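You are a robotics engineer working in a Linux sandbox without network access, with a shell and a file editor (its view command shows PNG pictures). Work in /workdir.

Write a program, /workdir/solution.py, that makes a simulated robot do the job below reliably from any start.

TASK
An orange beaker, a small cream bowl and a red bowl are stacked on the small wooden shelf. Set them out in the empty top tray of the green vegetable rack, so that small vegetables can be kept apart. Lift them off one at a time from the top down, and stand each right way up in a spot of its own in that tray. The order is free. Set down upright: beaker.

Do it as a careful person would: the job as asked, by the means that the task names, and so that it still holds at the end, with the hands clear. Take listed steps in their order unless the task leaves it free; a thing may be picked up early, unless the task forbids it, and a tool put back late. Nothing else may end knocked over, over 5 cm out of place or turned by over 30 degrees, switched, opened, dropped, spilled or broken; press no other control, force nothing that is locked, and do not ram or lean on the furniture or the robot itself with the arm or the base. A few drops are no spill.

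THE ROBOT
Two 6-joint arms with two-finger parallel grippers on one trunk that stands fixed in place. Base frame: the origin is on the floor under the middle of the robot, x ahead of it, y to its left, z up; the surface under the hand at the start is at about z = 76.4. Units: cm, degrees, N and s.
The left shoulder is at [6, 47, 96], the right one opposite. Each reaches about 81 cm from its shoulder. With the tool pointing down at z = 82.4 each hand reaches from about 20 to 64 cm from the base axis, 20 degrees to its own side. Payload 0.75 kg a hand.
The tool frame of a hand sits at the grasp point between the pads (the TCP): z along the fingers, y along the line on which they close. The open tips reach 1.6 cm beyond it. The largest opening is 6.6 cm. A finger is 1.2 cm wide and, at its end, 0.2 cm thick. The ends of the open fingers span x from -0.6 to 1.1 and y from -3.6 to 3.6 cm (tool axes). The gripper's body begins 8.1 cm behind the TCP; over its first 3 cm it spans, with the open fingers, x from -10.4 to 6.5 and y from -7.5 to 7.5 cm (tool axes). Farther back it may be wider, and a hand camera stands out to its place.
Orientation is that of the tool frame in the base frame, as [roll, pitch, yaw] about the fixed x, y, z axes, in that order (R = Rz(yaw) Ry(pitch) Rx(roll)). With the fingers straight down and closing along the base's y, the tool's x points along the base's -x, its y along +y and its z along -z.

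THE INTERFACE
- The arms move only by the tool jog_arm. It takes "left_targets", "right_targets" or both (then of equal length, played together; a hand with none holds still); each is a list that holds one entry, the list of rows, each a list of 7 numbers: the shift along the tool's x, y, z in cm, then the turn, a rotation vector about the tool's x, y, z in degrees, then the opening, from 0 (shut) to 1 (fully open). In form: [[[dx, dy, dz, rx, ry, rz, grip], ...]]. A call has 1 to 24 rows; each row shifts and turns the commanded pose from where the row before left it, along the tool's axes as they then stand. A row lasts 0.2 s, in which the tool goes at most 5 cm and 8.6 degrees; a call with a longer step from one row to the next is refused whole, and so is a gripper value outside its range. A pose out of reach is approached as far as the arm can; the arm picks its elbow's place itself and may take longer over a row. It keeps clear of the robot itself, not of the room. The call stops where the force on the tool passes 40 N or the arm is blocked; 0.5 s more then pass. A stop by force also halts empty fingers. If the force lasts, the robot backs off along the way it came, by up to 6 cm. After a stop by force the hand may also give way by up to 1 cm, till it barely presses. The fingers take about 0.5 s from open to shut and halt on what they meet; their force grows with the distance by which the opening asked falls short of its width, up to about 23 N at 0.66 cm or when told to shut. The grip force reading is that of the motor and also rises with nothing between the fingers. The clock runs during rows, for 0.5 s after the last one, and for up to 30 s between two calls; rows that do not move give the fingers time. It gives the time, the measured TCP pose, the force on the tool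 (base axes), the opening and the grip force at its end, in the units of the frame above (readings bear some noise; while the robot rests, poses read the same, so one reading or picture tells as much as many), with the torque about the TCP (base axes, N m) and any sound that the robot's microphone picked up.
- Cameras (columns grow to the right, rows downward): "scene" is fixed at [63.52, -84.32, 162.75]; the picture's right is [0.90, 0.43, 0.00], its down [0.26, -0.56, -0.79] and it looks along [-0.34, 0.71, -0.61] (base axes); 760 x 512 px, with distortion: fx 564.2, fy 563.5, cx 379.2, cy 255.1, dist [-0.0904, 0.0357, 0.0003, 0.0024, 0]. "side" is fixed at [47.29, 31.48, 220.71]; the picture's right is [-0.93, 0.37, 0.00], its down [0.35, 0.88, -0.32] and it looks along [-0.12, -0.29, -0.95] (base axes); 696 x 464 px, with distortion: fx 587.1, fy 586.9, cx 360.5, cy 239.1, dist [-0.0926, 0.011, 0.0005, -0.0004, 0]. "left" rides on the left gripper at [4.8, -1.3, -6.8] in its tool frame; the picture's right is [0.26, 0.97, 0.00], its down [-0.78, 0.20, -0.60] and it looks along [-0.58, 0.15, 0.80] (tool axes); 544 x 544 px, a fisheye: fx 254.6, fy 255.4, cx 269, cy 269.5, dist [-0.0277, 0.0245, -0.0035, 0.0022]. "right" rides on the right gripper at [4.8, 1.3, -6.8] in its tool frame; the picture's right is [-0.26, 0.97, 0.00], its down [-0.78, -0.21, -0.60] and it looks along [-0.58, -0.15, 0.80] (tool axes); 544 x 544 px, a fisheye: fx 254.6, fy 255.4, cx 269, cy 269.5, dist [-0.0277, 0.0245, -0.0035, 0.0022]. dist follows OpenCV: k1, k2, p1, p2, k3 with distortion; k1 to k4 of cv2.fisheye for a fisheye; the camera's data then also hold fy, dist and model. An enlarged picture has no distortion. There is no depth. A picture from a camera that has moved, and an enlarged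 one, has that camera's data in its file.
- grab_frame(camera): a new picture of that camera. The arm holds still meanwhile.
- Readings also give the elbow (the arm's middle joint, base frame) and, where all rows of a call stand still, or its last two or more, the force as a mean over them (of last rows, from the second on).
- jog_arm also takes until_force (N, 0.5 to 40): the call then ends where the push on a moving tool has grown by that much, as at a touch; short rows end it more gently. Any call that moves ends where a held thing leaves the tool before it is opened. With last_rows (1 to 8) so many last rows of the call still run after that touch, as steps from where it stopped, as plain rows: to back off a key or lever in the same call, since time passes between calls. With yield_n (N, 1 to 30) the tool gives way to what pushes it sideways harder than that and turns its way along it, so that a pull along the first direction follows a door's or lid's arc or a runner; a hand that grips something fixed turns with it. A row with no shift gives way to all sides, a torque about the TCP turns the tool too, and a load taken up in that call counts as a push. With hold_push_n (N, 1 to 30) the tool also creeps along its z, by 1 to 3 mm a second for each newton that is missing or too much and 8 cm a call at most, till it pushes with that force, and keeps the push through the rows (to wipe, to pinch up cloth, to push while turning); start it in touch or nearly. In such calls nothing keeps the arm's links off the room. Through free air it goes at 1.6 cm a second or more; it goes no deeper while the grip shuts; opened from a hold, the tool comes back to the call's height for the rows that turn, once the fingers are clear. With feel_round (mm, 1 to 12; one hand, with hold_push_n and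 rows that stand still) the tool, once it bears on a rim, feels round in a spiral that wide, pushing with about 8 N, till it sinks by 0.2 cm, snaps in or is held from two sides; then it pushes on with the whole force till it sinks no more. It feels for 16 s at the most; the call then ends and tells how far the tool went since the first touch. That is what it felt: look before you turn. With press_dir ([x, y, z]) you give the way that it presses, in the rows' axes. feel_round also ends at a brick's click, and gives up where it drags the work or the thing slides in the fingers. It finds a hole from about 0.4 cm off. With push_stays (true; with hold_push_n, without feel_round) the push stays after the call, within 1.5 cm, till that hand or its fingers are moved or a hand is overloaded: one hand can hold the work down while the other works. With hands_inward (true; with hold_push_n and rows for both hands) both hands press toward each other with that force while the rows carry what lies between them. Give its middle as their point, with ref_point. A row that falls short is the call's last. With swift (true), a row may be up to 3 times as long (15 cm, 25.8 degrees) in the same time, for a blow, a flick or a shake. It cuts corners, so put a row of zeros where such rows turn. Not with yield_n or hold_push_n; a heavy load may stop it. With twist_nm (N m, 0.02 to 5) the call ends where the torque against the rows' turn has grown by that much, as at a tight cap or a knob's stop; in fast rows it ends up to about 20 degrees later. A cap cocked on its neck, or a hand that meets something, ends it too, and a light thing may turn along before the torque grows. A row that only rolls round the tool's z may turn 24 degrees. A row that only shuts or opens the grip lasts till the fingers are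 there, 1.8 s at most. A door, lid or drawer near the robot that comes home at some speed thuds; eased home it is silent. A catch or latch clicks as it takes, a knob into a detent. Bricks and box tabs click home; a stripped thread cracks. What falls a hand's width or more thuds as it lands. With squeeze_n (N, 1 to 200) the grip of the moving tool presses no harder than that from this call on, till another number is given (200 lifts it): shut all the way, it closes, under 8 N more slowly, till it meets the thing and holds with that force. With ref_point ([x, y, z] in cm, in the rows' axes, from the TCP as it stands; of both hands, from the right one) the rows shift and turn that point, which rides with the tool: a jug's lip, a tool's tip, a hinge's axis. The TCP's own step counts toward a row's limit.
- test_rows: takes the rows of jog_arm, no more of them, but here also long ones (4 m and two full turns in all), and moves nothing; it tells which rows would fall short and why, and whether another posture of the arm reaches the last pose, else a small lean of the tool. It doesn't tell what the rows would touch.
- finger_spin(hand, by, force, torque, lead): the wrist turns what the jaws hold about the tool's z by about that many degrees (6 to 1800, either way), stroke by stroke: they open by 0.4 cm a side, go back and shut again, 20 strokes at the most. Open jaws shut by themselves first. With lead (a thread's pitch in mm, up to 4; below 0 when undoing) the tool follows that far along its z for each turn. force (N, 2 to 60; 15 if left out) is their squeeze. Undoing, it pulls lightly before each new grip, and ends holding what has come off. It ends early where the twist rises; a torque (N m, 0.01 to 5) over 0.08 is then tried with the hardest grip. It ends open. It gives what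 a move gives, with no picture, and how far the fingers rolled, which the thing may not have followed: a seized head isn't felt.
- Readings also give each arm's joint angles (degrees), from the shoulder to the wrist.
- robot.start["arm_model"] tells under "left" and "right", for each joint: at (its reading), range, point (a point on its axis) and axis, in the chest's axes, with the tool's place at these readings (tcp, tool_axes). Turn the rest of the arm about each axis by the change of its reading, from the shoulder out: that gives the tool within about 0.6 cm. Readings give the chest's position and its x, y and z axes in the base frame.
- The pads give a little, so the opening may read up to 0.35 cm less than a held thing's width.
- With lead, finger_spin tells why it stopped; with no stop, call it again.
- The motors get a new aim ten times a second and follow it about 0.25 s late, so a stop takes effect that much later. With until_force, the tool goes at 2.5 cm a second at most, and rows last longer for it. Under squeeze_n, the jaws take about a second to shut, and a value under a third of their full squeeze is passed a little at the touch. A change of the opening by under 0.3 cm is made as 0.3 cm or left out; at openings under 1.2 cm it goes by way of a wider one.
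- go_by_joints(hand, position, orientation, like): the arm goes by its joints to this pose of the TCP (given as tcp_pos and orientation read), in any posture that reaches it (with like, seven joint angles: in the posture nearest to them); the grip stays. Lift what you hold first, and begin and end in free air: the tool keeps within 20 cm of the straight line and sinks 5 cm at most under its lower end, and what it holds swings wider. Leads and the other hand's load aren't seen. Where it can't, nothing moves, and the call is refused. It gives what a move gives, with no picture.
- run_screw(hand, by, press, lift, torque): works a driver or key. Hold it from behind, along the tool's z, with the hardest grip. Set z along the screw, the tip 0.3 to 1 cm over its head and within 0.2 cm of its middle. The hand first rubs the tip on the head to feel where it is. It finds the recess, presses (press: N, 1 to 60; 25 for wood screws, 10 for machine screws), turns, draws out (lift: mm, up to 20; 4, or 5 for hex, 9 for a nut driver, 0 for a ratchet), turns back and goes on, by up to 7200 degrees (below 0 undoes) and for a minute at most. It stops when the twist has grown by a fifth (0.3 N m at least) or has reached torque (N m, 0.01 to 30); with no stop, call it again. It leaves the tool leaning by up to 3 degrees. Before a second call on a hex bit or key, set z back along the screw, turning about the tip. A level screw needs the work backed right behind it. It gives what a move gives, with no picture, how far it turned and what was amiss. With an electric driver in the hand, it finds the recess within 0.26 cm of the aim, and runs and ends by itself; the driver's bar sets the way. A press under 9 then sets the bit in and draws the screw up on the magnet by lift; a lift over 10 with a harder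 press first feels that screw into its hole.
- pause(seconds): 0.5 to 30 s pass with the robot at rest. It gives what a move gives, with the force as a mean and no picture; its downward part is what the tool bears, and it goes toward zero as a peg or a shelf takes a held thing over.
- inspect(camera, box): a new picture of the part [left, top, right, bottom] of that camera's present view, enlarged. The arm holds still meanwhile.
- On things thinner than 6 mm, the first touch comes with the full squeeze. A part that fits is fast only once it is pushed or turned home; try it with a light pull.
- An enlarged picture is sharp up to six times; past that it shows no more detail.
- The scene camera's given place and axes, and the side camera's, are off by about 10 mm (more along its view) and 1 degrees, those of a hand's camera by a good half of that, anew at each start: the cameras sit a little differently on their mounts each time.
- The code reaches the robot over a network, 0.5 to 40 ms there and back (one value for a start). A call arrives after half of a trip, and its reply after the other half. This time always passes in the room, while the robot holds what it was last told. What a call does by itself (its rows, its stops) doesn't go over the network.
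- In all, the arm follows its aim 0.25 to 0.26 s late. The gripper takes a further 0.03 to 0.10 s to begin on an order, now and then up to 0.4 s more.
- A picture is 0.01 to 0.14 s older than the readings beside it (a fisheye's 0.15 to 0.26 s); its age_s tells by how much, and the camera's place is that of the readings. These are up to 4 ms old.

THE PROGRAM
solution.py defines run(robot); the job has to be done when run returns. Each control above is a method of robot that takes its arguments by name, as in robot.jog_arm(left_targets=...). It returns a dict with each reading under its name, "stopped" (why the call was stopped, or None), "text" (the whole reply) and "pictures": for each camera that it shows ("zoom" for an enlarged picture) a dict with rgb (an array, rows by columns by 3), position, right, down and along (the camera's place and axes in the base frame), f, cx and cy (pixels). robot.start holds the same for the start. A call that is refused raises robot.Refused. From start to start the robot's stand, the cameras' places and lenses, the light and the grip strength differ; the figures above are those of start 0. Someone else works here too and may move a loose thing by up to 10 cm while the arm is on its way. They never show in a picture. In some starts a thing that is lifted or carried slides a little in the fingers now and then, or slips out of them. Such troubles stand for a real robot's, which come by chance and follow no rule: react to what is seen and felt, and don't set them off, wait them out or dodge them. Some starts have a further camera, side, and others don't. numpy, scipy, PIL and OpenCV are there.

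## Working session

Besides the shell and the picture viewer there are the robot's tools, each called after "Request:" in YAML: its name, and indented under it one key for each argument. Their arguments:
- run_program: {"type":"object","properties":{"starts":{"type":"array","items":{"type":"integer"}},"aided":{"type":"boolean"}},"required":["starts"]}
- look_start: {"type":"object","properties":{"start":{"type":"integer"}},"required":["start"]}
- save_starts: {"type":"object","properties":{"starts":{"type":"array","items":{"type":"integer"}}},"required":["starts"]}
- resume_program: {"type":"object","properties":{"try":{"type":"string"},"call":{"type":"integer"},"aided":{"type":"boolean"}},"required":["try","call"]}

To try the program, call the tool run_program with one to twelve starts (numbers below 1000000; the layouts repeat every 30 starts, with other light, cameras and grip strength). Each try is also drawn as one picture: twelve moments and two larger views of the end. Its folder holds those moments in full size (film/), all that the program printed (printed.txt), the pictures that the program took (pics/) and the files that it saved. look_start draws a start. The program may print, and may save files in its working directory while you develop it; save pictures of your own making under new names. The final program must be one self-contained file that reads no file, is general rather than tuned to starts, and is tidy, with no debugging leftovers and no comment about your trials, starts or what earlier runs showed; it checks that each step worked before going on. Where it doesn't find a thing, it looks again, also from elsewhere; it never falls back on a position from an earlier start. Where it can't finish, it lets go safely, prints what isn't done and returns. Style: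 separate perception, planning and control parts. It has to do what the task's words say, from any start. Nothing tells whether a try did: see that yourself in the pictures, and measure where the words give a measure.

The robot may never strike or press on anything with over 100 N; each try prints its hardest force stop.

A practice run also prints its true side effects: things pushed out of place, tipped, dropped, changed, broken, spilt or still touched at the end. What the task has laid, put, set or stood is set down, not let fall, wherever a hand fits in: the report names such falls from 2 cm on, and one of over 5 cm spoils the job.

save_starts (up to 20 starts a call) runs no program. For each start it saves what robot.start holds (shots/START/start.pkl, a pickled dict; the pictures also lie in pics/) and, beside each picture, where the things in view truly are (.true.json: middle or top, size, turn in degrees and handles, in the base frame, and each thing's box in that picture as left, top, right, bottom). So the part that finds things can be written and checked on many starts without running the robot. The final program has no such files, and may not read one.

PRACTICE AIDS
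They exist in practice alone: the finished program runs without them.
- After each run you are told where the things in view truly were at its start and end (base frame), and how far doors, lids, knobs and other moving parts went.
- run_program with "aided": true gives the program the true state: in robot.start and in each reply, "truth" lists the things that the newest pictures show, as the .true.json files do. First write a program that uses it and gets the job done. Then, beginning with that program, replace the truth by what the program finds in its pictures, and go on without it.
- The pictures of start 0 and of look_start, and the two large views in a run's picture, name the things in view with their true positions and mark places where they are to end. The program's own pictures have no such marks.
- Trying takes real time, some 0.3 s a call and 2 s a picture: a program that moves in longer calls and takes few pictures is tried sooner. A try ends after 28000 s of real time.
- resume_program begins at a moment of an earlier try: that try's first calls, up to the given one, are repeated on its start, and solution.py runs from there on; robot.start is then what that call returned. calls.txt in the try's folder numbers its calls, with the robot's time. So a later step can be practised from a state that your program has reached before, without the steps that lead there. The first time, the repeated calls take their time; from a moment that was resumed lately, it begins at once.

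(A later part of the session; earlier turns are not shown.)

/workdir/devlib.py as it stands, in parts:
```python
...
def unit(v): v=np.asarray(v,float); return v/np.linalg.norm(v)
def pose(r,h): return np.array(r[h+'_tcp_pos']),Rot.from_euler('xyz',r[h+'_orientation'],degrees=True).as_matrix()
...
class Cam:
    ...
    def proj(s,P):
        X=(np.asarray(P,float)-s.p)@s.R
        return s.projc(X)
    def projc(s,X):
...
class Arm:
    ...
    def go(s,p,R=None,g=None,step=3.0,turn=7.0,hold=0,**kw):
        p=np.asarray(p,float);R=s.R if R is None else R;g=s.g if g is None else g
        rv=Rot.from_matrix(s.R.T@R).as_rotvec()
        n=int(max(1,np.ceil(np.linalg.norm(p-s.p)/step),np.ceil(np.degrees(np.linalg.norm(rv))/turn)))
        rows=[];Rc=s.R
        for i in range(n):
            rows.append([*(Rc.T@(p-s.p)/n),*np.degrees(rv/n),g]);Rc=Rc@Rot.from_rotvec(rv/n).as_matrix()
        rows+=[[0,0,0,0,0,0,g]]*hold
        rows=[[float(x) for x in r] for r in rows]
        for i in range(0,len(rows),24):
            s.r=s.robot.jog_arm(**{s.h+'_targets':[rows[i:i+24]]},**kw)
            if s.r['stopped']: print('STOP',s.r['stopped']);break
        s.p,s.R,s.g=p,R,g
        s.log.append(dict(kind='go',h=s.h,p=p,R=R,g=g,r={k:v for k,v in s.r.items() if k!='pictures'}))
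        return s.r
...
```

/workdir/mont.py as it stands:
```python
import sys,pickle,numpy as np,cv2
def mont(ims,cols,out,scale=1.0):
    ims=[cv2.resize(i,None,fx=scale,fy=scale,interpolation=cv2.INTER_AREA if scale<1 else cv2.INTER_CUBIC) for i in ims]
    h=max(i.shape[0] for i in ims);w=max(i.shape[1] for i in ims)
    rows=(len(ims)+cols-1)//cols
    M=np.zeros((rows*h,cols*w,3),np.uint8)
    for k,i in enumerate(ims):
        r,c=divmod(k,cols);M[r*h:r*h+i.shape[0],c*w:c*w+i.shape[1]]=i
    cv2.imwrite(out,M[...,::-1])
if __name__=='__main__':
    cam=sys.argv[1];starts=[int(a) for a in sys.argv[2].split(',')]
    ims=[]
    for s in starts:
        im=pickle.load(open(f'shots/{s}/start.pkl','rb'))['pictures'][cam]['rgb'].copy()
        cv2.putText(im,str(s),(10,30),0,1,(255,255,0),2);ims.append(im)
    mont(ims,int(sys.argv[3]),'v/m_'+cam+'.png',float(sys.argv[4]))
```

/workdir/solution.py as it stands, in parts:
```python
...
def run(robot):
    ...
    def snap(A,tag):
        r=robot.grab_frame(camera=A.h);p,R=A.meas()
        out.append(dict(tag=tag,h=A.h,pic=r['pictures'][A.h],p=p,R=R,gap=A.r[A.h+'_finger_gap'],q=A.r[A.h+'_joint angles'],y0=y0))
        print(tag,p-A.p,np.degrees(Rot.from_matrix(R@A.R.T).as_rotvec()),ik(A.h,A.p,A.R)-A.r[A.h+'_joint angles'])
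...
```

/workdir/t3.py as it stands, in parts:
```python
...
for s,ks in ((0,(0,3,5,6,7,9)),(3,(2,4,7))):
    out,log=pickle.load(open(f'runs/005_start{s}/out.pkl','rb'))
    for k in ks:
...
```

View /workdir/v/a.png

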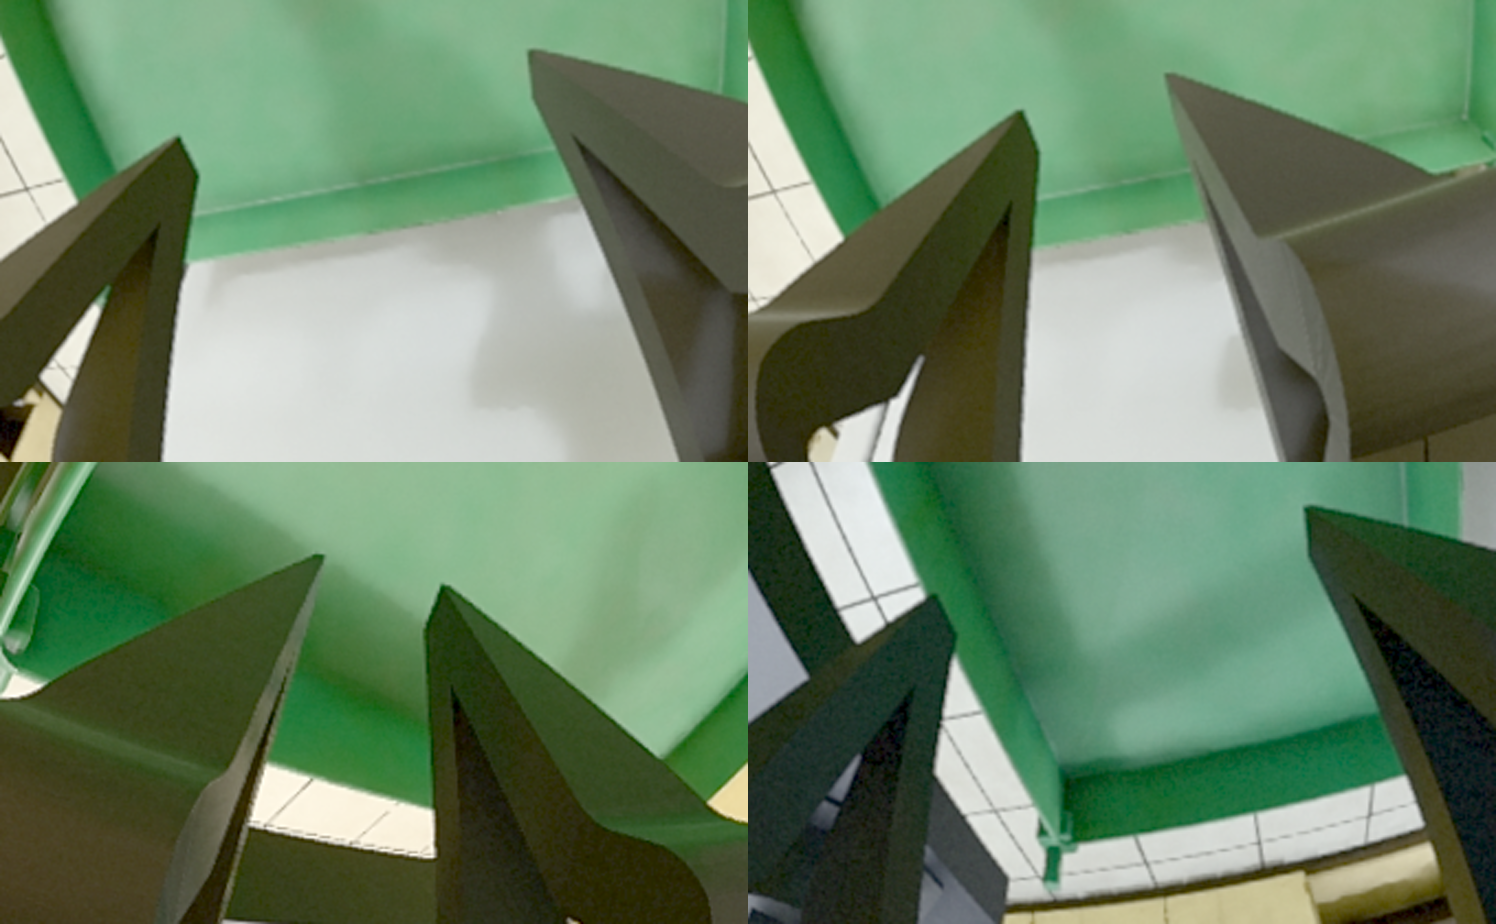

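```bash
cd /workdir; cat > t5.py <<'E'
from devlib import *
from mont import mont
from scipy.optimize import least_squares
from scipy.ndimage import map_coordinates
import glob
def outline(m,gap):
    xa,xb,t,dxa,dua,dxc,duc,zt,u0=m
    segs=[]
    for s in (-1,1):
        P=lambda x,u,z: np.array([x,s*(gap/2+u+u0),z])
        segs.append((P(xa,t,zt),P(xa+3*dxa,t+3*dua,zt-3),14,s))
        segs.append((P(xb,0,zt),P(xa,0,zt),4,s))
        segs.append((P(xb+4.5*dxc,4.5*duc,zt-4.5),P(xb,0,zt),14,s))
    pts=[];dirs=[];sg=[]
    for a,b,n,s in segs:
        for f in (np.arange(n)+1)/(n+1): pts.append(a+f*(b-a));dirs.append(unit(b-a));sg.append(s)
    return np.array(pts),np.array(dirs),np.array(sg)
def view(c,t,R,pts,dirs,sg):
    uv=c.projc((pts-t)@R);d=c.projc((pts+0.01*dirs-t)@R)-uv;d/=np.linalg.norm(d,axis=-1,keepdims=True)
    return uv,np.stack([-d[...,1],d[...,0]],-1)*sg[:,None]*-1
def samp(L,uv): return map_coordinates(L,[uv[...,1],uv[...,0]],order=1,mode='nearest')
m0=np.array([0.8,-0.3,0.15,0.3,0.40,-0.35,0.09,1.6,0.])
data=[]
for s in range(40):
    st=pickle.load(open(f'shots/{s}/start.pkl','rb'))
    for h in ('left','right'):
        p,R=pose(st,h);data.append(((s,h),Cam(st['pictures'][h]),p,R,st[h+'_finger_gap']))
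for s in (0,1,3):
    for o in pickle.load(open(f'runs/005_start{s}/out.pkl','rb'))[0]: data.append(((s,o['h']),Cam(o['pic']),o['p'],o['R'],o['gap']))
keys=sorted({d[0] for d in data});X={k:np.zeros(6) for k in keys}
D=[]
for k,c,p,R,gap in data:
    L=np.log(cv2.GaussianBlur(c.rgb.max(2).astype(np.float32),(0,0),0.7)+20)
    D.append(dict(k=k,c=c,t=R.T@(c.p-p),R=R.T@c.R,gap=gap,L=L))
print(D[0]['t'],D[1]['t'],D[2]['t'],D[3]['t'])
def campose(d,x): return d['t']+x[:3],Rot.from_rotvec(np.radians(x[3:])).as_matrix()@d['R']
def coarse(d,m):
    pts,dirs,sg=outline(m,d['gap']);g=np.arange(-1.2,1.21,0.12)
    T=np.stack(np.meshgrid(g,g,g),-1).reshape(-1,1,3)
    _,n=view(d['c'],d['t'],d['R'],pts,dirs,sg)
    uv=d['c'].projc((pts-d['t']-T)@d['R'])
    sc=np.clip(samp(d['L'],uv+3*n)-samp(d['L'],uv-3*n),-.3,.6).mean(1)
    return T[sc.argmax(),0],sc.max()
def edges(d,x,m,w):
    pts,dirs,sg=outline(m,d['gap']);uv,n=view(d['c'],*campose(d,x),pts,dirs,sg)
    o=np.arange(-w,w+.01,.25);G=samp(np.exp(d['L']),uv[:,None]+(o[:,None]+.6)*n[:,None])-samp(np.exp(d['L']),uv[:,None]+(o[:,None]-.6)*n[:,None])
    i=G.argmax(1);return uv+o[i,None]*n,n,(G.max(1)>6)*1.
def res(d,x,m):
    pts,dirs,sg=outline(m,d['gap']);t,R=campose(d,x)
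    return ((d['c'].projc((pts-t)@R)-d['e'][0])*d['e'][1]).sum(1)*d['e'][2]
m=m0.copy();sig=np.array([.3,.3,.3,.4,.4,.4])
for it,w in enumerate((6,4,3,2)):
    if it in (0,2):
        for d in D[:80]: X[d['k']]=np.r_[coarse(d,m)[0],0,0,0]
    for d in D: d['e']=edges(d,X[d['k']],m,w)
    # Gauss-Newton, Schur on cameras
    for gn in range(4):
        H=np.diag(1/np.array([1,1,1,1,1,1,1,1,1.])**2);b=np.zeros(9);blocks={}
        for k in keys:
            ds=[d for d in D if d['k']==k];x=X[k]
            f=lambda x,m: np.concatenate([res(d,x,m) for d in ds])
            r=f(x,m);wt=1/np.sqrt(1+(r/0.7)**2)/1.0
            Jx=np.stack([(f(x+1e-4*e,m)-r)/1e-4 for e in np.eye(6)],1)*wt[:,None];Jm=np.stack([(f(x,m+1e-4*e)-r)/1e-4 for e in np.eye(9)],1)*wt[:,None];r=r*wt
            A=Jx.T@Jx+np.diag(1/sig**2);a=Jx.T@r+x/sig**2;B=Jx.T@Jm
            H+=Jm.T@Jm-B.T@np.linalg.solve(A,B);b+=Jm.T@r-B.T@np.linalg.solve(A,a);blocks[k]=A,a,B
        dm=-np.linalg.solve(H,b);m=m+dm
        for k,(A,a,B) in blocks.items(): X[k]=X[k]-np.linalg.solve(A,a+B@dm)
    print(np.round(m,3).tolist(),np.median([np.median(np.abs(res(d,X[d['k']],m))) for d in D]))
A=np.array([X[k] for k in keys]);print(A.mean(0),A.std(0),np.abs(A).max(0))
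for h in('left','right'): print(h,np.array([X[k] for k in keys if k[1]==h]).mean(0))
print(np.sort([np.mean(np.abs(res(d,X[d['k']],m))<1) for d in D])[:10])
pickle.dump((m,X),open('finger.pkl','wb'))
ims=[]
for d in (D[0],D[9],D[81],D[89]):
    im=cv2.resize((255*(d['c'].rgb/255.)**0.5).astype(np.uint8),None,fx=2,fy=2)
    pts,dirs,sg=outline(m,d['gap']);uv,n=view(d['c'],*campose(d,X[d['k']]),pts,dirs,sg)
    for a,b in zip(uv*2+.5,n): cv2.line(im,tuple(np.round(a).astype(int)),tuple(np.round(a+6*b).astype(int)),(255,0,255),1)
    ims.append(im[380:860,160:960])
mont(ims,2,'v/a.png')
E
time python3 t5.py
```

```text
[ 4.78 -1.19 -6.77] [ 4.74  1.23 -6.72] [ 4.65 -1.27 -6.77] [ 4.78  1.25 -6.73]
[0.909, -0.079, 0.209, 0.2, 0.444, -0.358, 0.099, 1.66, 0.009] 0.20095974575042835
[0.924, -0.058, 0.203, 0.203, 0.431, -0.359, 0.099, 1.652, -0.005] 0.17911328537253562
[0.914, -0.055, 0.25, 0.201, 0.437, -0.361, 0.101, 1.63, 0.003] 0.17229063805515685
[0.923, -0.051, 0.232, 0.2, 0.439, -0.36, 0.1, 1.627, 0.001] 0.18250723133865487
[-0.   -0.01  0.   -0.06 -0.    0.02] [0.44 0.28 0.59 0.23 0.17 0.31] [1.3  0.71 1.4  0.7  0.41 1.31]
left [ 0.1  -0.02 -0.08 -0.09 -0.01 -0.01]
right [-0.1   0.01  0.08 -0.03  0.01  0.06]
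[0.2  0.42 0.42 0.42 0.53 0.56 0.58 0.67 0.7  0.72]
real	0m53.271s
user	0m46.668s
sys	0m3.063s
```

View /workdir/v/a.png

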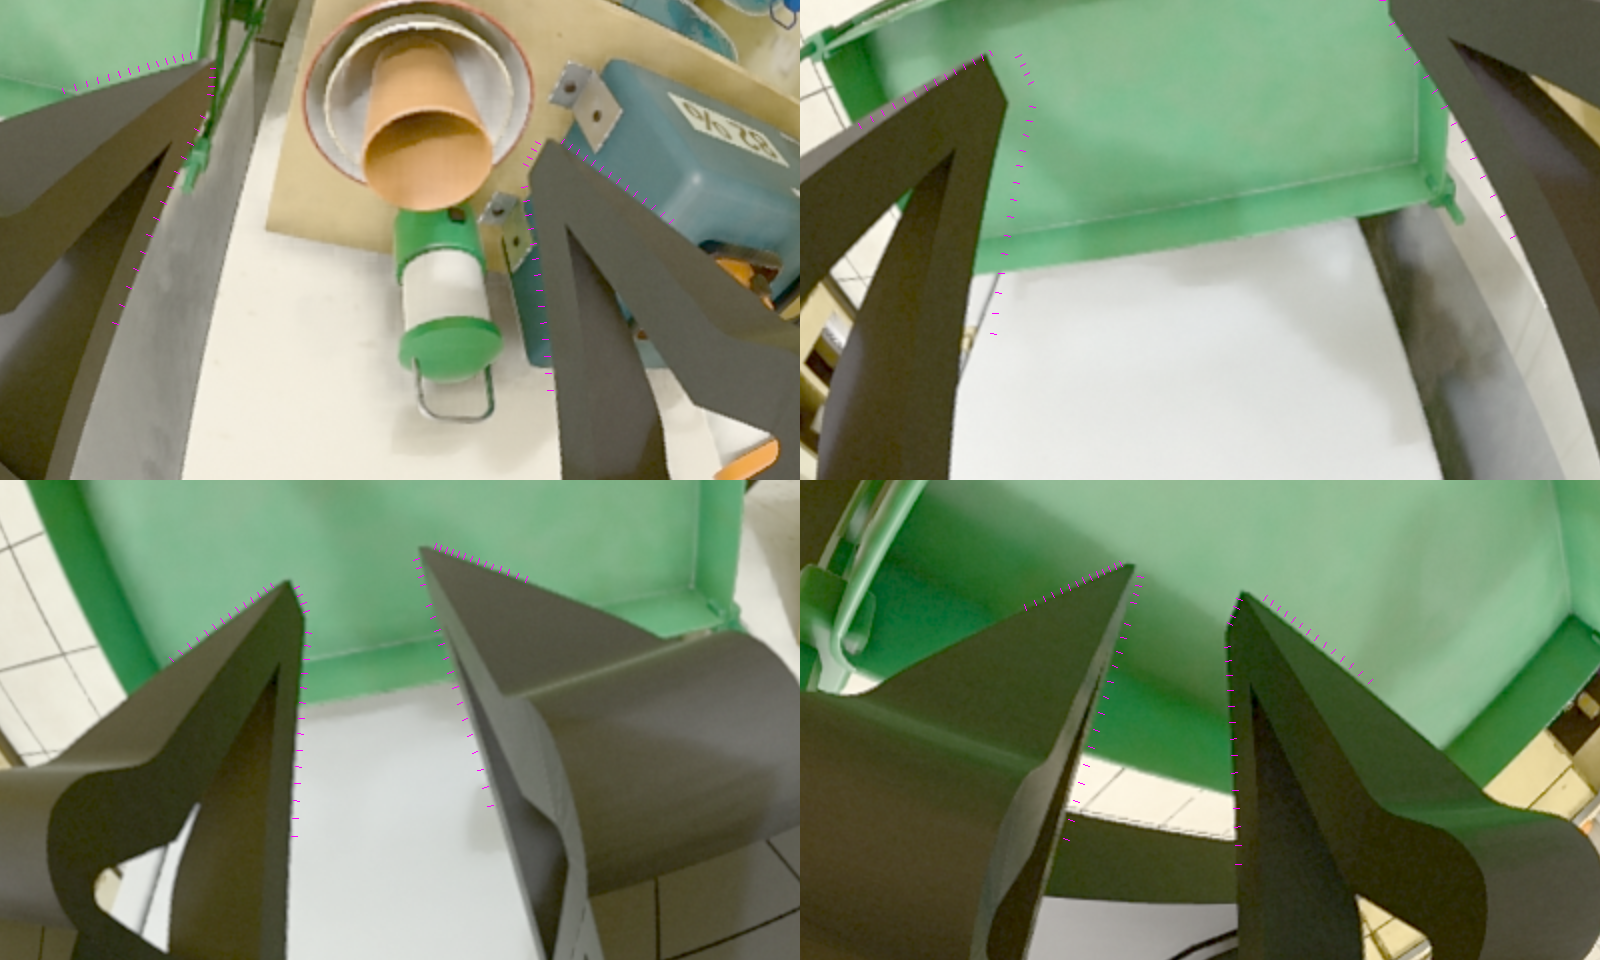

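```bash
cd /workdir; cat > t6.py <<'E'
from devlib import *
from mont import mont
from scipy.optimize import minimize,least_squares
from scipy.ndimage import map_coordinates
m,X=pickle.load(open('finger.pkl','rb'))
def samp(L,uv):
    sh=uv.shape[:-1];u=uv.reshape(-1,2).astype(np.float32);n=len(u);pad=(-n)%1000
    u=np.concatenate([u,np.zeros((pad,2),np.float32)]).reshape(-1,1000,2)
    return cv2.remap(L,u,None,cv2.INTER_LINEAR).reshape(n+pad,-1)[:n].reshape(*sh,-1)
A=np.linspace(0,2*np.pi,120,endpoint=False);E=np.stack([np.cos(A),np.sin(A),0*A],-1)
RIMS=[(97.9,3.6,.10),(92.8,5.87,.13),(92.6,7.37,.13)]
def prof(c,L,y0,x,tcp,z,r,offs):
    P=np.array([39,y0,z])+E[:,None]*(r+offs)[None,:,None]
    Rr=Rot.from_rotvec(np.radians(x[...,3:])).as_matrix()
    C=np.array([39,y0,95.])
    P=(P-C)@Rr.T+C+x[:3]
    return samp(L,c.proj(P))
ims=[];rows=[]
for s in (0,1,3):
    out,log=pickle.load(open(f'runs/005_start{s}/out.pkl','rb'))
    for o in out[3:8]:
        c=Cam(o['pic']);x=X[(s,'left')];c.p=c.p+o['R']@x[:3];c.R=o['R']@Rot.from_rotvec(np.radians(x[3:])).as_matrix()@o['R'].T@c.R
        def cost(x,L,w=1):
            t=0
            for z,r,h in RIMS:
                p=prof(c,L,o['y0'],x,o['p'],z,r,np.array([-2*h*w,0,2*h*w]))
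                t+=np.sqrt(np.linalg.norm(p[:,1]-p[:,0],axis=1)*np.linalg.norm(p[:,1]-p[:,2],axis=1)+1e-6).clip(0,.4).mean()
            return -t
        L0=np.log(c.rgb.astype(np.float32)+15);L=cv2.GaussianBlur(L0,(0,0),1.2)
        g=np.arange(-2.4,2.41,.2);cand=sorted([(cost(np.array([a,b,z,0,0,0.]),L,1.5),a,b,z) for a in g for b in g for z in (-1,0,1)])[:6]
        best=None
        for cd in cand:
            x=np.array([*cd[1:],0,0.]);f=lambda x,L,w:cost(np.r_[x[:3],x[3:]*5,0],L,w)
            x=minimize(f,x,(L,1.5),method='Nelder-Mead',options=dict(initial_simplex=x+np.r_[np.zeros((1,5)),np.eye(5)*.3],xatol=.01,fatol=1e-4)).x
            r=minimize(f,x,(L0,1),method='Nelder-Mead',options=dict(initial_simplex=x+np.r_[np.zeros((1,5)),np.eye(5)*.1],xatol=.003,fatol=1e-5))
            if best is None or r.fun<best.fun: best=r
        x=np.r_[best.x[:3],best.x[3:]*5,0];Rr=Rot.from_rotvec(np.radians(x[3:])).as_matrix();C=np.array([39,o['y0'],95.])
        true_tcp=Rr.T@(o['p']-C-x[:3])+C
        print(s,o['tag'],round(best.fun,3),'seen shift',x[:3],'tilt',x[3:5],'true-read tcp',true_tcp-o['p'],o['q'])
        if o['tag'] in('b8','c16','c9'):
            A_=A;A2=np.linspace(0,2*np.pi,400,endpoint=False);E0=E;E=np.stack([np.cos(A2),np.sin(A2),0*A2],-1)
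            for z,r,h in RIMS:
                im=prof(c,c.rgb.astype(np.float32),o['y0'],x,o['p'],z,r,np.linspace(-1,1,81)).transpose(1,0,2).astype(np.uint8).copy()
                im[[32,40,48],::25]=(0,255,255);im[-1]=0;ims.append(im)
            E=E0
mont(ims,3,'v/a.png',1.3)
E
time python3 t6.py
```

```text
0 b14 -1.12 seen shift [-0.62 -0.31  0.15] tilt [-2.44  3.13] true-read tcp [-0.29 -0.4  -0.31] [43.0, 5.8, 0.0, 73.9, 12.7, 83.9, -47.3]
0 b8 -1.012 seen shift [-0.36 -0.09  0.1 ] tilt [-3.5   2.91] true-read tcp [-0.17 -0.54 -0.25] [42.9, 5.8, 0.0, 86.1, 13.3, 72.8, -50.0]
0 b4 -0.976 seen shift [-0.25  0.01  0.19] tilt [-1.92  1.98] true-read tcp [-0.   -0.26 -0.29] [42.9, 5.8, 0.0, 91.8, 13.8, 66.5, -51.5]
0 c16 -1.055 seen shift [-0.9   0.15 -0.36] tilt [-3.69  2.35] true-read tcp [ 0.3  -1.09  0.11] [57.0, 8.2, 0.0, 74.7, -12.2, 88.1, -33.6]
0 c9 -0.902 seen shift [-0.28  0.38 -0.66] tilt [-2.    2.35] true-read tcp [-0.02 -0.64  0.37] [58.3, 8.2, 0.0, 88.8, -13.1, 75.4, -29.4]
1 b14 -1.131 seen shift [ 0.68 -0.2   0.22] tilt [ 0.69 -0.74] true-read tcp [-0.47  0.39 -0.17] [29.7, -6.0, 0.0, 88.9, 16.5, 84.3, -60.6]
1 b8 -1.036 seen shift [ 0.36 -0.04  0.16] tilt [-0.31 -1.33] true-read tcp [-0.12 -0.02 -0.07] [29.9, -6.0, 0.0, 99.8, 16.5, 73.7, -63.4]
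1 b4 -0.979 seen shift [ 0.26 -0.1   0.16] tilt [ 0.85 -1.17] true-read tcp [-0.11  0.21 -0.09] [30.0, -5.4, 0.0, 105.5, 17.2, 67.3, -65.5]
1 c16 -1.066 seen shift [ 0.44 -0.48  0.46] tilt [-2.39 -1.77] true-read tcp [-0.03 -0.06 -0.27] [47.1, -5.9, 0.0, 93.4, -10.6, 82.5, -42.3]
1 c9 -0.866 seen shift [ 0.19 -0.6   0.38] tilt [-0.84 -1.19] true-read tcp [-0.06  0.51 -0.23] [48.7, -6.4, 0.0, 107.0, -11.8, 70.3, -38.2]
3 b14 -1.107 seen shift [ 0.3  -0.72  0.01] tilt [-1.   0.7] true-read tcp [-0.5   0.43 -0.04] [43.5, 6.8, 0.0, 73.4, 11.7, 84.8, -46.6]
3 b8 -1.015 seen shift [ 0.29 -0.55 -0.11] tilt [-2.21  0.41] true-read tcp [-0.37  0.16  0.12] [43.1, 6.8, 0.0, 85.6, 12.3, 72.8, -49.8]
3 b4 -0.961 seen shift [ 0.31 -0.59 -0.11] tilt [-1.43  0.22] true-read tcp [-0.34  0.41  0.12] [43.1, 6.8, 0.0, 91.2, 12.8, 66.6, -51.0]
3 c16 -1.032 seen shift [ 0.28 -0.41 -0.3 ] tilt [-3.14  0.26] true-read tcp [-0.34 -0.36  0.28] [57.2, 9.0, 0.0, 74.7, -13.2, 88.4, -33.3]
3 c9 -0.85 seen shift [ 0.03 -0.47 -0.15] tilt [-0.37 -0.55] true-read tcp [0.03 0.43 0.22] [58.4, 9.1, 0.0, 88.4, -13.5, 76.0, -29.0]
real	0m39.324s
user	0m37.393s
sys	0m0.223s
```

View /workdir/v/a.png

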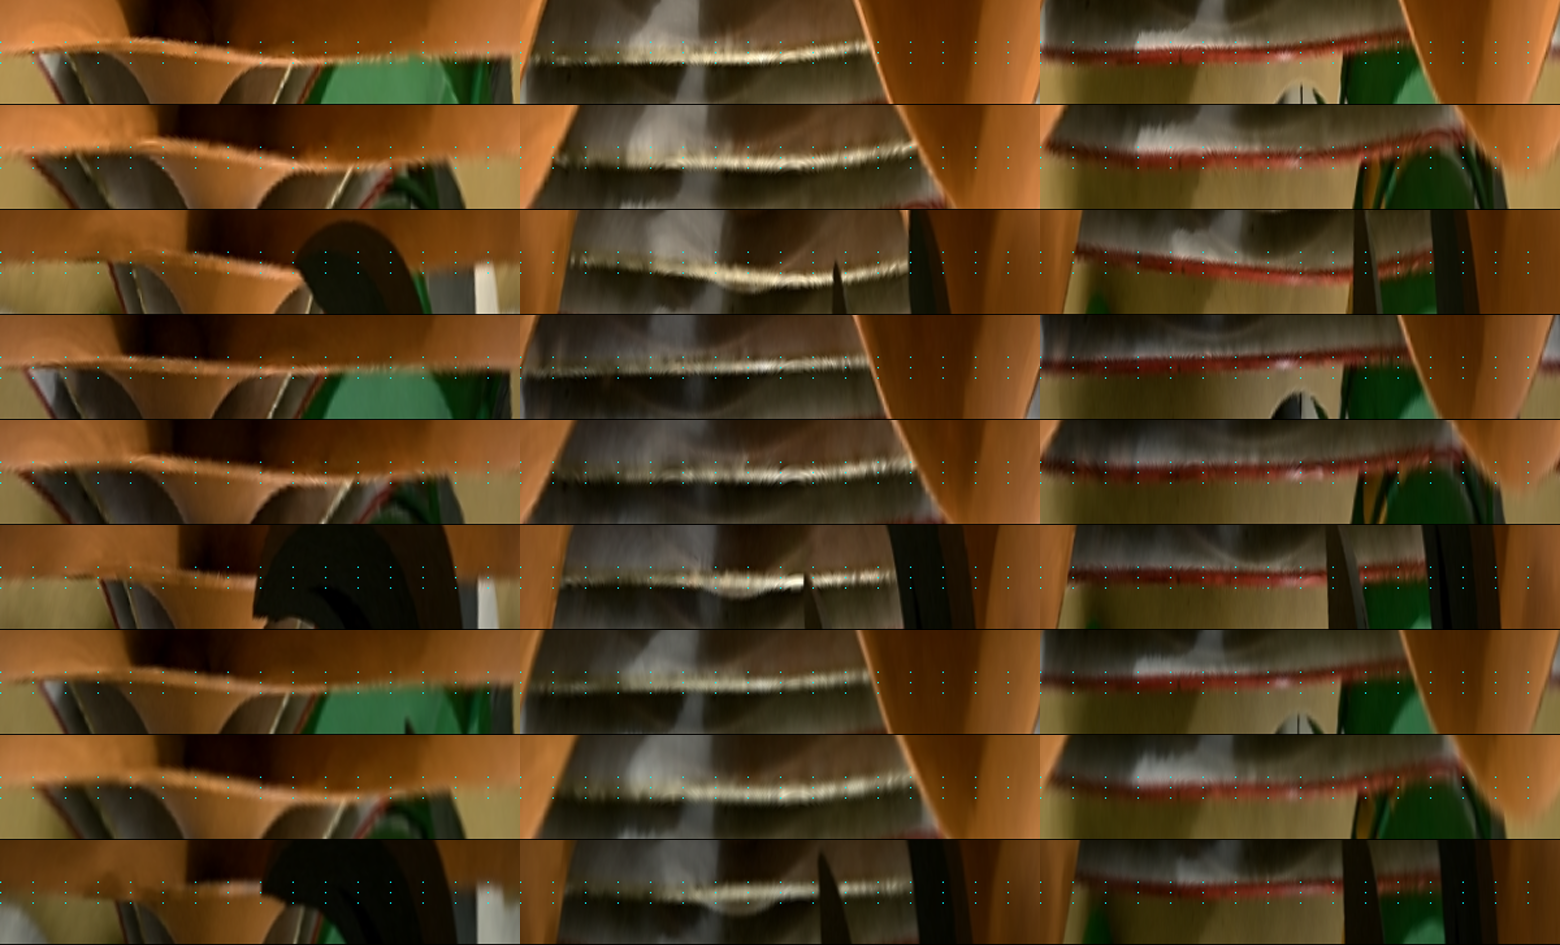

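```bash
cd /workdir; cat > rim0.py <<'E'
from devlib import *
def samp(L,uv):
    sh=uv.shape[:-1];u=uv.reshape(-1,2).astype(np.float32);n=len(u);pad=(-n)%1000
    u=np.concatenate([u,np.zeros((pad,2),np.float32)]).reshape(-1,1000,2)
    return cv2.remap(L,u,None,cv2.INTER_LINEAR).reshape(n+pad,-1)[:n].reshape(*sh,-1)
def ramp(x,a,b): return np.clip((x-a)/(b-a),0,1)
def gate(k,l):
    a=l[...,0]-l[...,1];b=l[...,1]-l[...,2]
    if k==0: return ramp(a,.25,.4)*ramp(b,.2,.35)
    if k==1: return ramp(-a,-.35,-.22)*ramp(a,-.25,-.12)*ramp(-b,-.7,-.5)
    return ramp(a,.2,.45)*ramp(a-b,0,.2)
WIN=np.array([[1,0,0],[1,.5,-.7],[1,-1,0.]]);WOUT=np.array([[1.5,-1,0],[1,0,0],[1,-1,0.]])
def basis(n):
    u=unit(np.cross([0,1,0.],n));return u,np.cross(n,u)
def edges(c,L,k,C,n,r,h,w,N=120):
    A=np.linspace(0,2*np.pi,N,endpoint=False);u,v=basis(n);E=np.cos(A)[:,None]*u+np.sin(A)[:,None]*v
    uv=c.proj(C+r*E);t=np.roll(uv,-1,0)-np.roll(uv,1,0);nn=np.stack([t[:,1],-t[:,0]],1);nn/=np.linalg.norm(nn,axis=1,keepdims=True)
    hp=((c.proj(C+(r+h)*E)-uv)*nn).sum(1);nn*=np.sign(hp)[:,None];hp=np.maximum(np.abs(hp),.8)
    o=np.arange(-w,w+.01,.25)
    S=lambda d: samp(L,uv[:,None]+(o[None]+d[:,None])[...,None]*nn[:,None])
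    gi=(S(-hp+.9)-S(-hp-.9))@WIN[k];go=(S(hp-.9)-S(hp+.9))@WOUT[k]
    sc=gate(k,S(0*hp))*(np.tanh(gi/.5)+np.tanh(go/.5))
    i=sc.argmax(1);return A,uv+o[i,None]*nn,nn,sc.max(1)
E
cat > t7.py <<'E'
from rim0 import *
from mont import mont
from scipy.optimize import least_squares
import re
m,X=pickle.load(open('finger.pkl','rb'))
init={}
txt='''0 b14 -0.62 -0.31 0.15 -2.44 3.13
0 b8 -0.36 -0.09 0.1 -3.5 2.91
0 b4 -0.25 0.01 0.19 -1.92 1.98
0 c16 -0.9 0.15 -0.36 -3.69 2.35
0 c9 -0.28 0.38 -0.66 -2. 2.35
1 b14 0.68 -0.2 0.22 0.69 -0.74
1 b8 0.36 -0.04 0.16 -0.31 -1.33
1 b4 0.26 -0.1 0.16 0.85 -1.17
1 c16 0.44 -0.48 0.46 -2.39 -1.77
1 c9 0.19 -0.6 0.38 -0.84 -1.19
3 b14 0.3 -0.72 0.01 -1. 0.7
3 b8 0.29 -0.55 -0.11 -2.21 0.41
3 b4 0.31 -0.59 -0.11 -1.43 0.22
3 c16 0.28 -0.41 -0.3 -3.14 0.26
3 c9 0.03 -0.47 -0.15 -0.37 -0.55'''
for l in txt.split('\n'): l=l.split();init[int(l[0]),l[1]]=np.array(l[2:],float)
V=[]
for s in (0,1,3):
    out,log=pickle.load(open(f'runs/005_start{s}/out.pkl','rb'))
    for o in out[3:8]:
        c=Cam(o['pic']);x=X[(s,'left')];c.p=c.p+o['R']@x[:3];c.R=o['R']@Rot.from_rotvec(np.radians(x[3:])).as_matrix()@o['R'].T@c.R
        V.append(dict(c=c,o=o,s=s,L=cv2.GaussianBlur(np.log(c.rgb.astype(np.float32)+15),(0,0),.6),x=init[s,o['tag']]))
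g=np.array([3.6,5.87,7.37,92.8,92.6]);H=[.08,.1,.1]
def circ(v,x,g,k):
    Rr=Rot.from_rotvec(np.radians([x[3],x[4],0])).as_matrix();C=np.array([39,v['o']['y0'],95.])
    z=[97.9,g[3],g[4]][k];return C+x[:3]+Rr[:,2]*(z-95),Rr[:,2],g[k]
def res(v,x,g):
    out=[]
    for k in range(3):
        C,n,r=circ(v,x,g,k);A,q,nn,sc=v['e'][k];u,w=basis(n)
        out.append(((v['c'].proj(C+r*(np.cos(A)[:,None]*u+np.sin(A)[:,None]*w))-q)*nn).sum(1)*ramp(sc,.15,.5))
    return np.concatenate(out)
for w in (6,4,3,2,2):
    for v in V: v['e']=[edges(v['c'],v['L'],k,*circ(v,v['x'],g,k),H[k],w) for k in range(3)]
    f=lambda p: np.concatenate([res(v,p[5+5*i:10+5*i],p[:5]) for i,v in enumerate(V)])
    r=least_squares(f,np.r_[g,np.concatenate([v['x'] for v in V])],loss='cauchy',f_scale=.7,max_nfev=15)
    g=r.x[:5]
    for i,v in enumerate(V): v['x']=r.x[5+5*i:10+5*i]
    print(np.round(g,3),np.sqrt(np.mean(r.fun**2)))
ims=[]
for v in V:
    x=v['x'];o=v['o'];Rr=Rot.from_rotvec(np.radians([x[3],x[4],0])).as_matrix();C=np.array([39,o['y0'],95.])
    print(v['s'],o['tag'],'tilt',x[3:],'true-read',Rr.T@(o['p']-C-x[:3])+C-o['p'])
    if o['tag'] in('b8','c9'):
        A=np.linspace(0,2*np.pi,400,endpoint=False)
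        for k in range(3):
            C,n,r=circ(v,x,g,k);u,w=basis(n);E=np.cos(A)[:,None]*u+np.sin(A)[:,None]*w
            im=samp(v['c'].rgb.astype(np.float32),v['c'].proj(C+E[None]*(r+np.linspace(-.5,.5,61))[:,None,None])).astype(np.uint8).copy();im[[24,30,36],::25]=(0,255,255);im[-1]=0;ims.append(im)
mont(ims,3,'v/a.png',1.2)
E
time python3 t7.py
```

```text
[ 3.71  6.14  7.64 92.56 92.32] 0.5378608945947677
[ 3.51  5.82  7.24 92.83 92.61] 0.32896487708157296
[ 7.11 11.78 14.66 87.64 87.19] 0.3097152093042778
[12.63 21.01 26.09 79.58 78.86] 0.289508149613236
[32.22 53.63 66.6  51.11 49.24] 0.28670299357034645
0 b14 tilt [-1.45  1.72] true-read [-42.85  64.3  146.72]
0 b8 tilt [-1.39  1.84] true-read [-41.88  62.41  94.6 ]
0 b4 tilt [-1.09  1.94] true-read [-42.7   62.72  70.15]
0 c16 tilt [-0.66  2.59] true-read [-73.11  43.7  140.79]
0 c9 tilt [-1.08  3.04] true-read [-80.32  38.48  81.  ]
1 b14 tilt [ 0.58 -2.3 ] true-read [-41.67  69.29 150.48]
1 b8 tilt [ 0.94 -2.4 ] true-read [-39.65  68.61 103.77]
1 b4 tilt [ 0.92 -2.3 ] true-read [-40.17  67.32  76.87]
1 c16 tilt [ 0.06 -1.94] true-read [-68.8   45.61 138.18]
1 c9 tilt [-0.54 -1.43] true-read [-78.6   45.22  83.16]
3 b14 tilt [ 0.07 -0.14] true-read [-49.11  68.11 145.14]
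3 b8 tilt [ 0.11 -0.21] true-read [-44.45  66.27  93.42]
3 b4 tilt [ 0.07 -0.21] true-read [-45.02  66.12  69.45]
3 c16 tilt [-0.07  0.9 ] true-read [-79.76  46.54 135.79]
3 c9 tilt [-0.66  1.16] true-read [-86.03  42.77  77.92]
real	0m35.029s
user	0m38.832s
sys	0m0.288s
```

View /workdir/v/a.png

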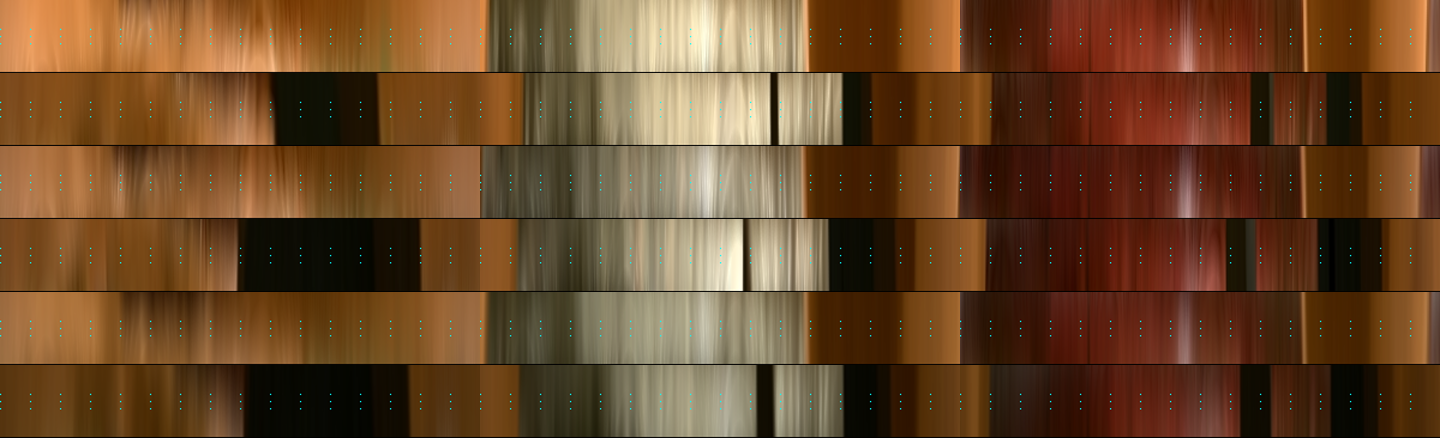

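```bash
cd /workdir; sed -i 's/f=lambda p: np.concatenate(\[res(v,p\[5+5\*i:10+5\*i\],p\[:5\]) for i,v in enumerate(V)\])/f=lambda p: np.concatenate([res(v,p[5+5*i:10+5*i],p[:5]) for i,v in enumerate(V)]+[np.full(3000,(p[4]-92.6)*20)])/; s/g=np.array(\[3.6,5.87,7.37/g=np.array([3.51,5.85,7.26/' t7.py; python3 t7.py
```

```text
[ 3.51  5.83  7.25 92.82 92.6 ] 0.38788604268134147
[ 3.52  5.83  7.25 92.82 92.6 ] 0.260675433559035
[ 3.52  5.83  7.25 92.82 92.6 ] 0.24888694468354555
[ 3.52  5.83  7.25 92.82 92.6 ] 0.2375390972568885
[ 3.52  5.83  7.25 92.82 92.6 ] 0.23779227760559205
0 b14 tilt [-1.47  1.82] true-read [ 0.24 -0.18 -0.39]
0 b8 tilt [-1.56  1.97] true-read [ 0.14 -0.28 -0.38]
0 b4 tilt [-1.4   1.98] true-read [ 0.13 -0.29 -0.33]
0 c16 tilt [-0.75  2.73] true-read [ 0.34 -0.31  0.02]
0 c9 tilt [-1.15  3.1 ] true-read [ 0.3  -0.58 -0.01]
1 b14 tilt [ 0.54 -2.22] true-read [ 0.02  0.24 -0.08]
1 b8 tilt [ 0.55 -2.36] true-read [ 0.11  0.11 -0.02]
1 b4 tilt [ 0.69 -2.29] true-read [0.09 0.13 0.01]
1 c16 tilt [ 0.06 -1.79] true-read [ 0.05  0.53 -0.28]
1 c9 tilt [-0.55 -1.38] true-read [ 0.1   0.47 -0.29]
3 b14 tilt [0.09 0.  ] true-read [-0.25  0.66  0.01]
3 b8 tilt [-0.3  -0.23] true-read [-0.17  0.46  0.09]
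3 b4 tilt [-0.44 -0.29] true-read [-0.18  0.45  0.1 ]
3 c16 tilt [-0.06  1.06] true-read [-0.38  0.4   0.07]
3 c9 tilt [-0.77  1.05] true-read [-0.2   0.27  0.13]
```

View /workdir/v/a.png

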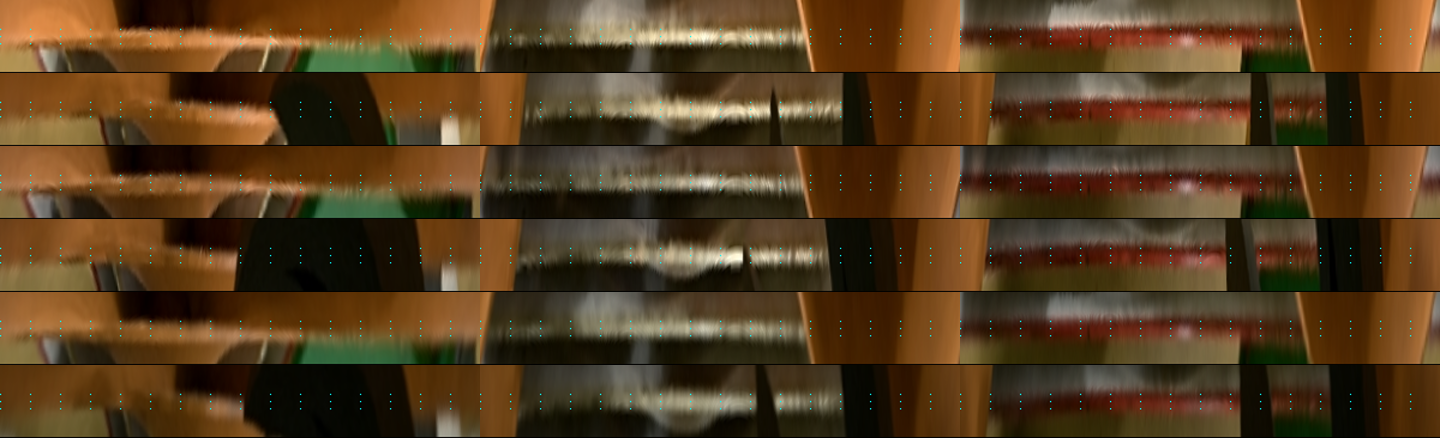

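```bash
cd /workdir; cat > t8.py <<'E'
from rim0 import *
from mont import mont
from scipy.optimize import least_squares
import json
pic=json.load(open('runs/003_start0/pics/001_zoom.json'));pic['rgb']=cv2.imread('runs/003_start0/pics/001_zoom.png')[...,::-1].copy()
c=Cam(pic);L=cv2.GaussianBlur(np.log(c.rgb.astype(np.float32)+15),(0,0),1.)
g=[(97.9,3.52),(92.82,5.83),(92.6,7.25)]
x=np.r_[c.onz(np.array([340,154.]),97.9)-[39,13,97.9],0,0]
def circ(x,k):
    n=Rot.from_rotvec(np.radians([x[3],x[4],0])).as_matrix()[:,2];return np.array([39,13,95.])+x[:3]+n*(g[k][0]-95),n,g[k][1]
for w in (14,8,4,3):
    e=[edges(c,L,k,*circ(x,k),.1,w) for k in range(3)]
    def f(x):
        o=[]
        for k in range(3):
            C,n,r=circ(x,k);A,q,nn,sc=e[k];u,v=basis(n);o.append(((c.proj(C+r*(np.cos(A)[:,None]*u+np.sin(A)[:,None]*v))-q)*nn).sum(1)*ramp(sc,.1,.4))
        return np.concatenate(o)
    x=least_squares(f,x,loss='cauchy').x
print(x)
C,n,_=circ(x,2);C=C-n*92.6;u,v=basis(n)
im=cv2.resize(c.rgb,None,fx=2,fy=2,interpolation=cv2.INTER_CUBIC)
A=np.linspace(0,2*np.pi,200)
def ringp(z,r,col):
    uv=c.proj(C+n*z+r*(np.cos(A)[:,None]*u+np.sin(A)[:,None]*v))*2+.5
    cv2.polylines(im,[np.round(uv*16).astype(np.int32)],True,col,1,cv2.LINE_AA,4)
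for dz,r in ((0,7.36),(1,7.15),(2,6.9),(3,6.55),(4,6.0),(5,5.1)): ringp(92.6-dz,r,(0,255,255))
for dz,r in ((0,5.94),(1,5.75),(2,5.55)): ringp(92.82-dz,r,(0,0,255))
for dz,r in ((0,3.6),(3,3.45),(6,3.3)): ringp(97.9-dz,r,(0,255,0))
cv2.imwrite('v/a.png',im[170:960,220:1100,::-1])
E
python3 t8.py
cat > t9.py <<'E'
from rim0 import *
from scipy.optimize import least_squares
import json
pic=json.load(open('runs/003_start0/pics/003_zoom.json'));c=Cam(pic)
# picked corners in the enlarged picture: floor left/right, wall top left/right, post tops
fl,fr=np.array([122,203.]),np.array([592,350.])
a,b=c.onz(fl,76.4),c.onz(fr,76.4);print(a,b,np.linalg.norm(a-b))
for z in (81.5,82,82.5,83,83.5,84): 
    p,q=c.onz(np.array([120,114.]),z),c.onz(np.array([622,270.]),z);print(z,p,q,np.linalg.norm(p-q))
for z in (85,86,87,88): print(z,c.onz(np.array([110,57.]),z),c.onz(np.array([651,217.]),z))
for z in (82,83,84): print(z,c.onz(np.array([111,105.]),z),c.onz(np.array([642,267.]),z))
E
python3 t9.py
```

```text
[ 0.78 -1.78  2.23  0.27 -0.52]
[28.47 -3.39 76.4 ] [56.07 -2.87 76.4 ] 27.603464242699513
81.5 [27.46 -1.59 81.5 ] [56.55 -1.5  81.5 ] 29.093499825138323
82 [27.68 -2.1  82.  ] [56.6  -2.01 82.  ] 28.914462903137476
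82.5 [27.9  -2.61 82.5 ] [56.64 -2.52 82.5 ] 28.73542598113663
83 [28.13 -3.12 83.  ] [56.68 -3.03 83.  ] 28.556389059135775
83.5 [28.35 -3.62 83.5 ] [56.73 -3.54 83.5 ] 28.37735213713493
84 [28.57 -4.13 84.  ] [56.77 -4.05 84.  ] 28.198315215134073
85 [26.52 -0.99 85.  ] [57.31 -0.67 85.  ]
86 [26.99 -2.06 86.  ] [57.39 -1.75 86.  ]
87 [27.47 -3.13 87.  ] [57.47 -2.82 87.  ]
88 [27.94 -4.2  88.  ] [57.55 -3.9  88.  ]
82 [26.9  -1.61 82.  ] [57.5  -1.35 82.  ]
83 [27.35 -2.64 83.  ] [57.57 -2.37 83.  ]
84 [27.81 -3.66 84.  ] [57.65 -3.4  84.  ]
```

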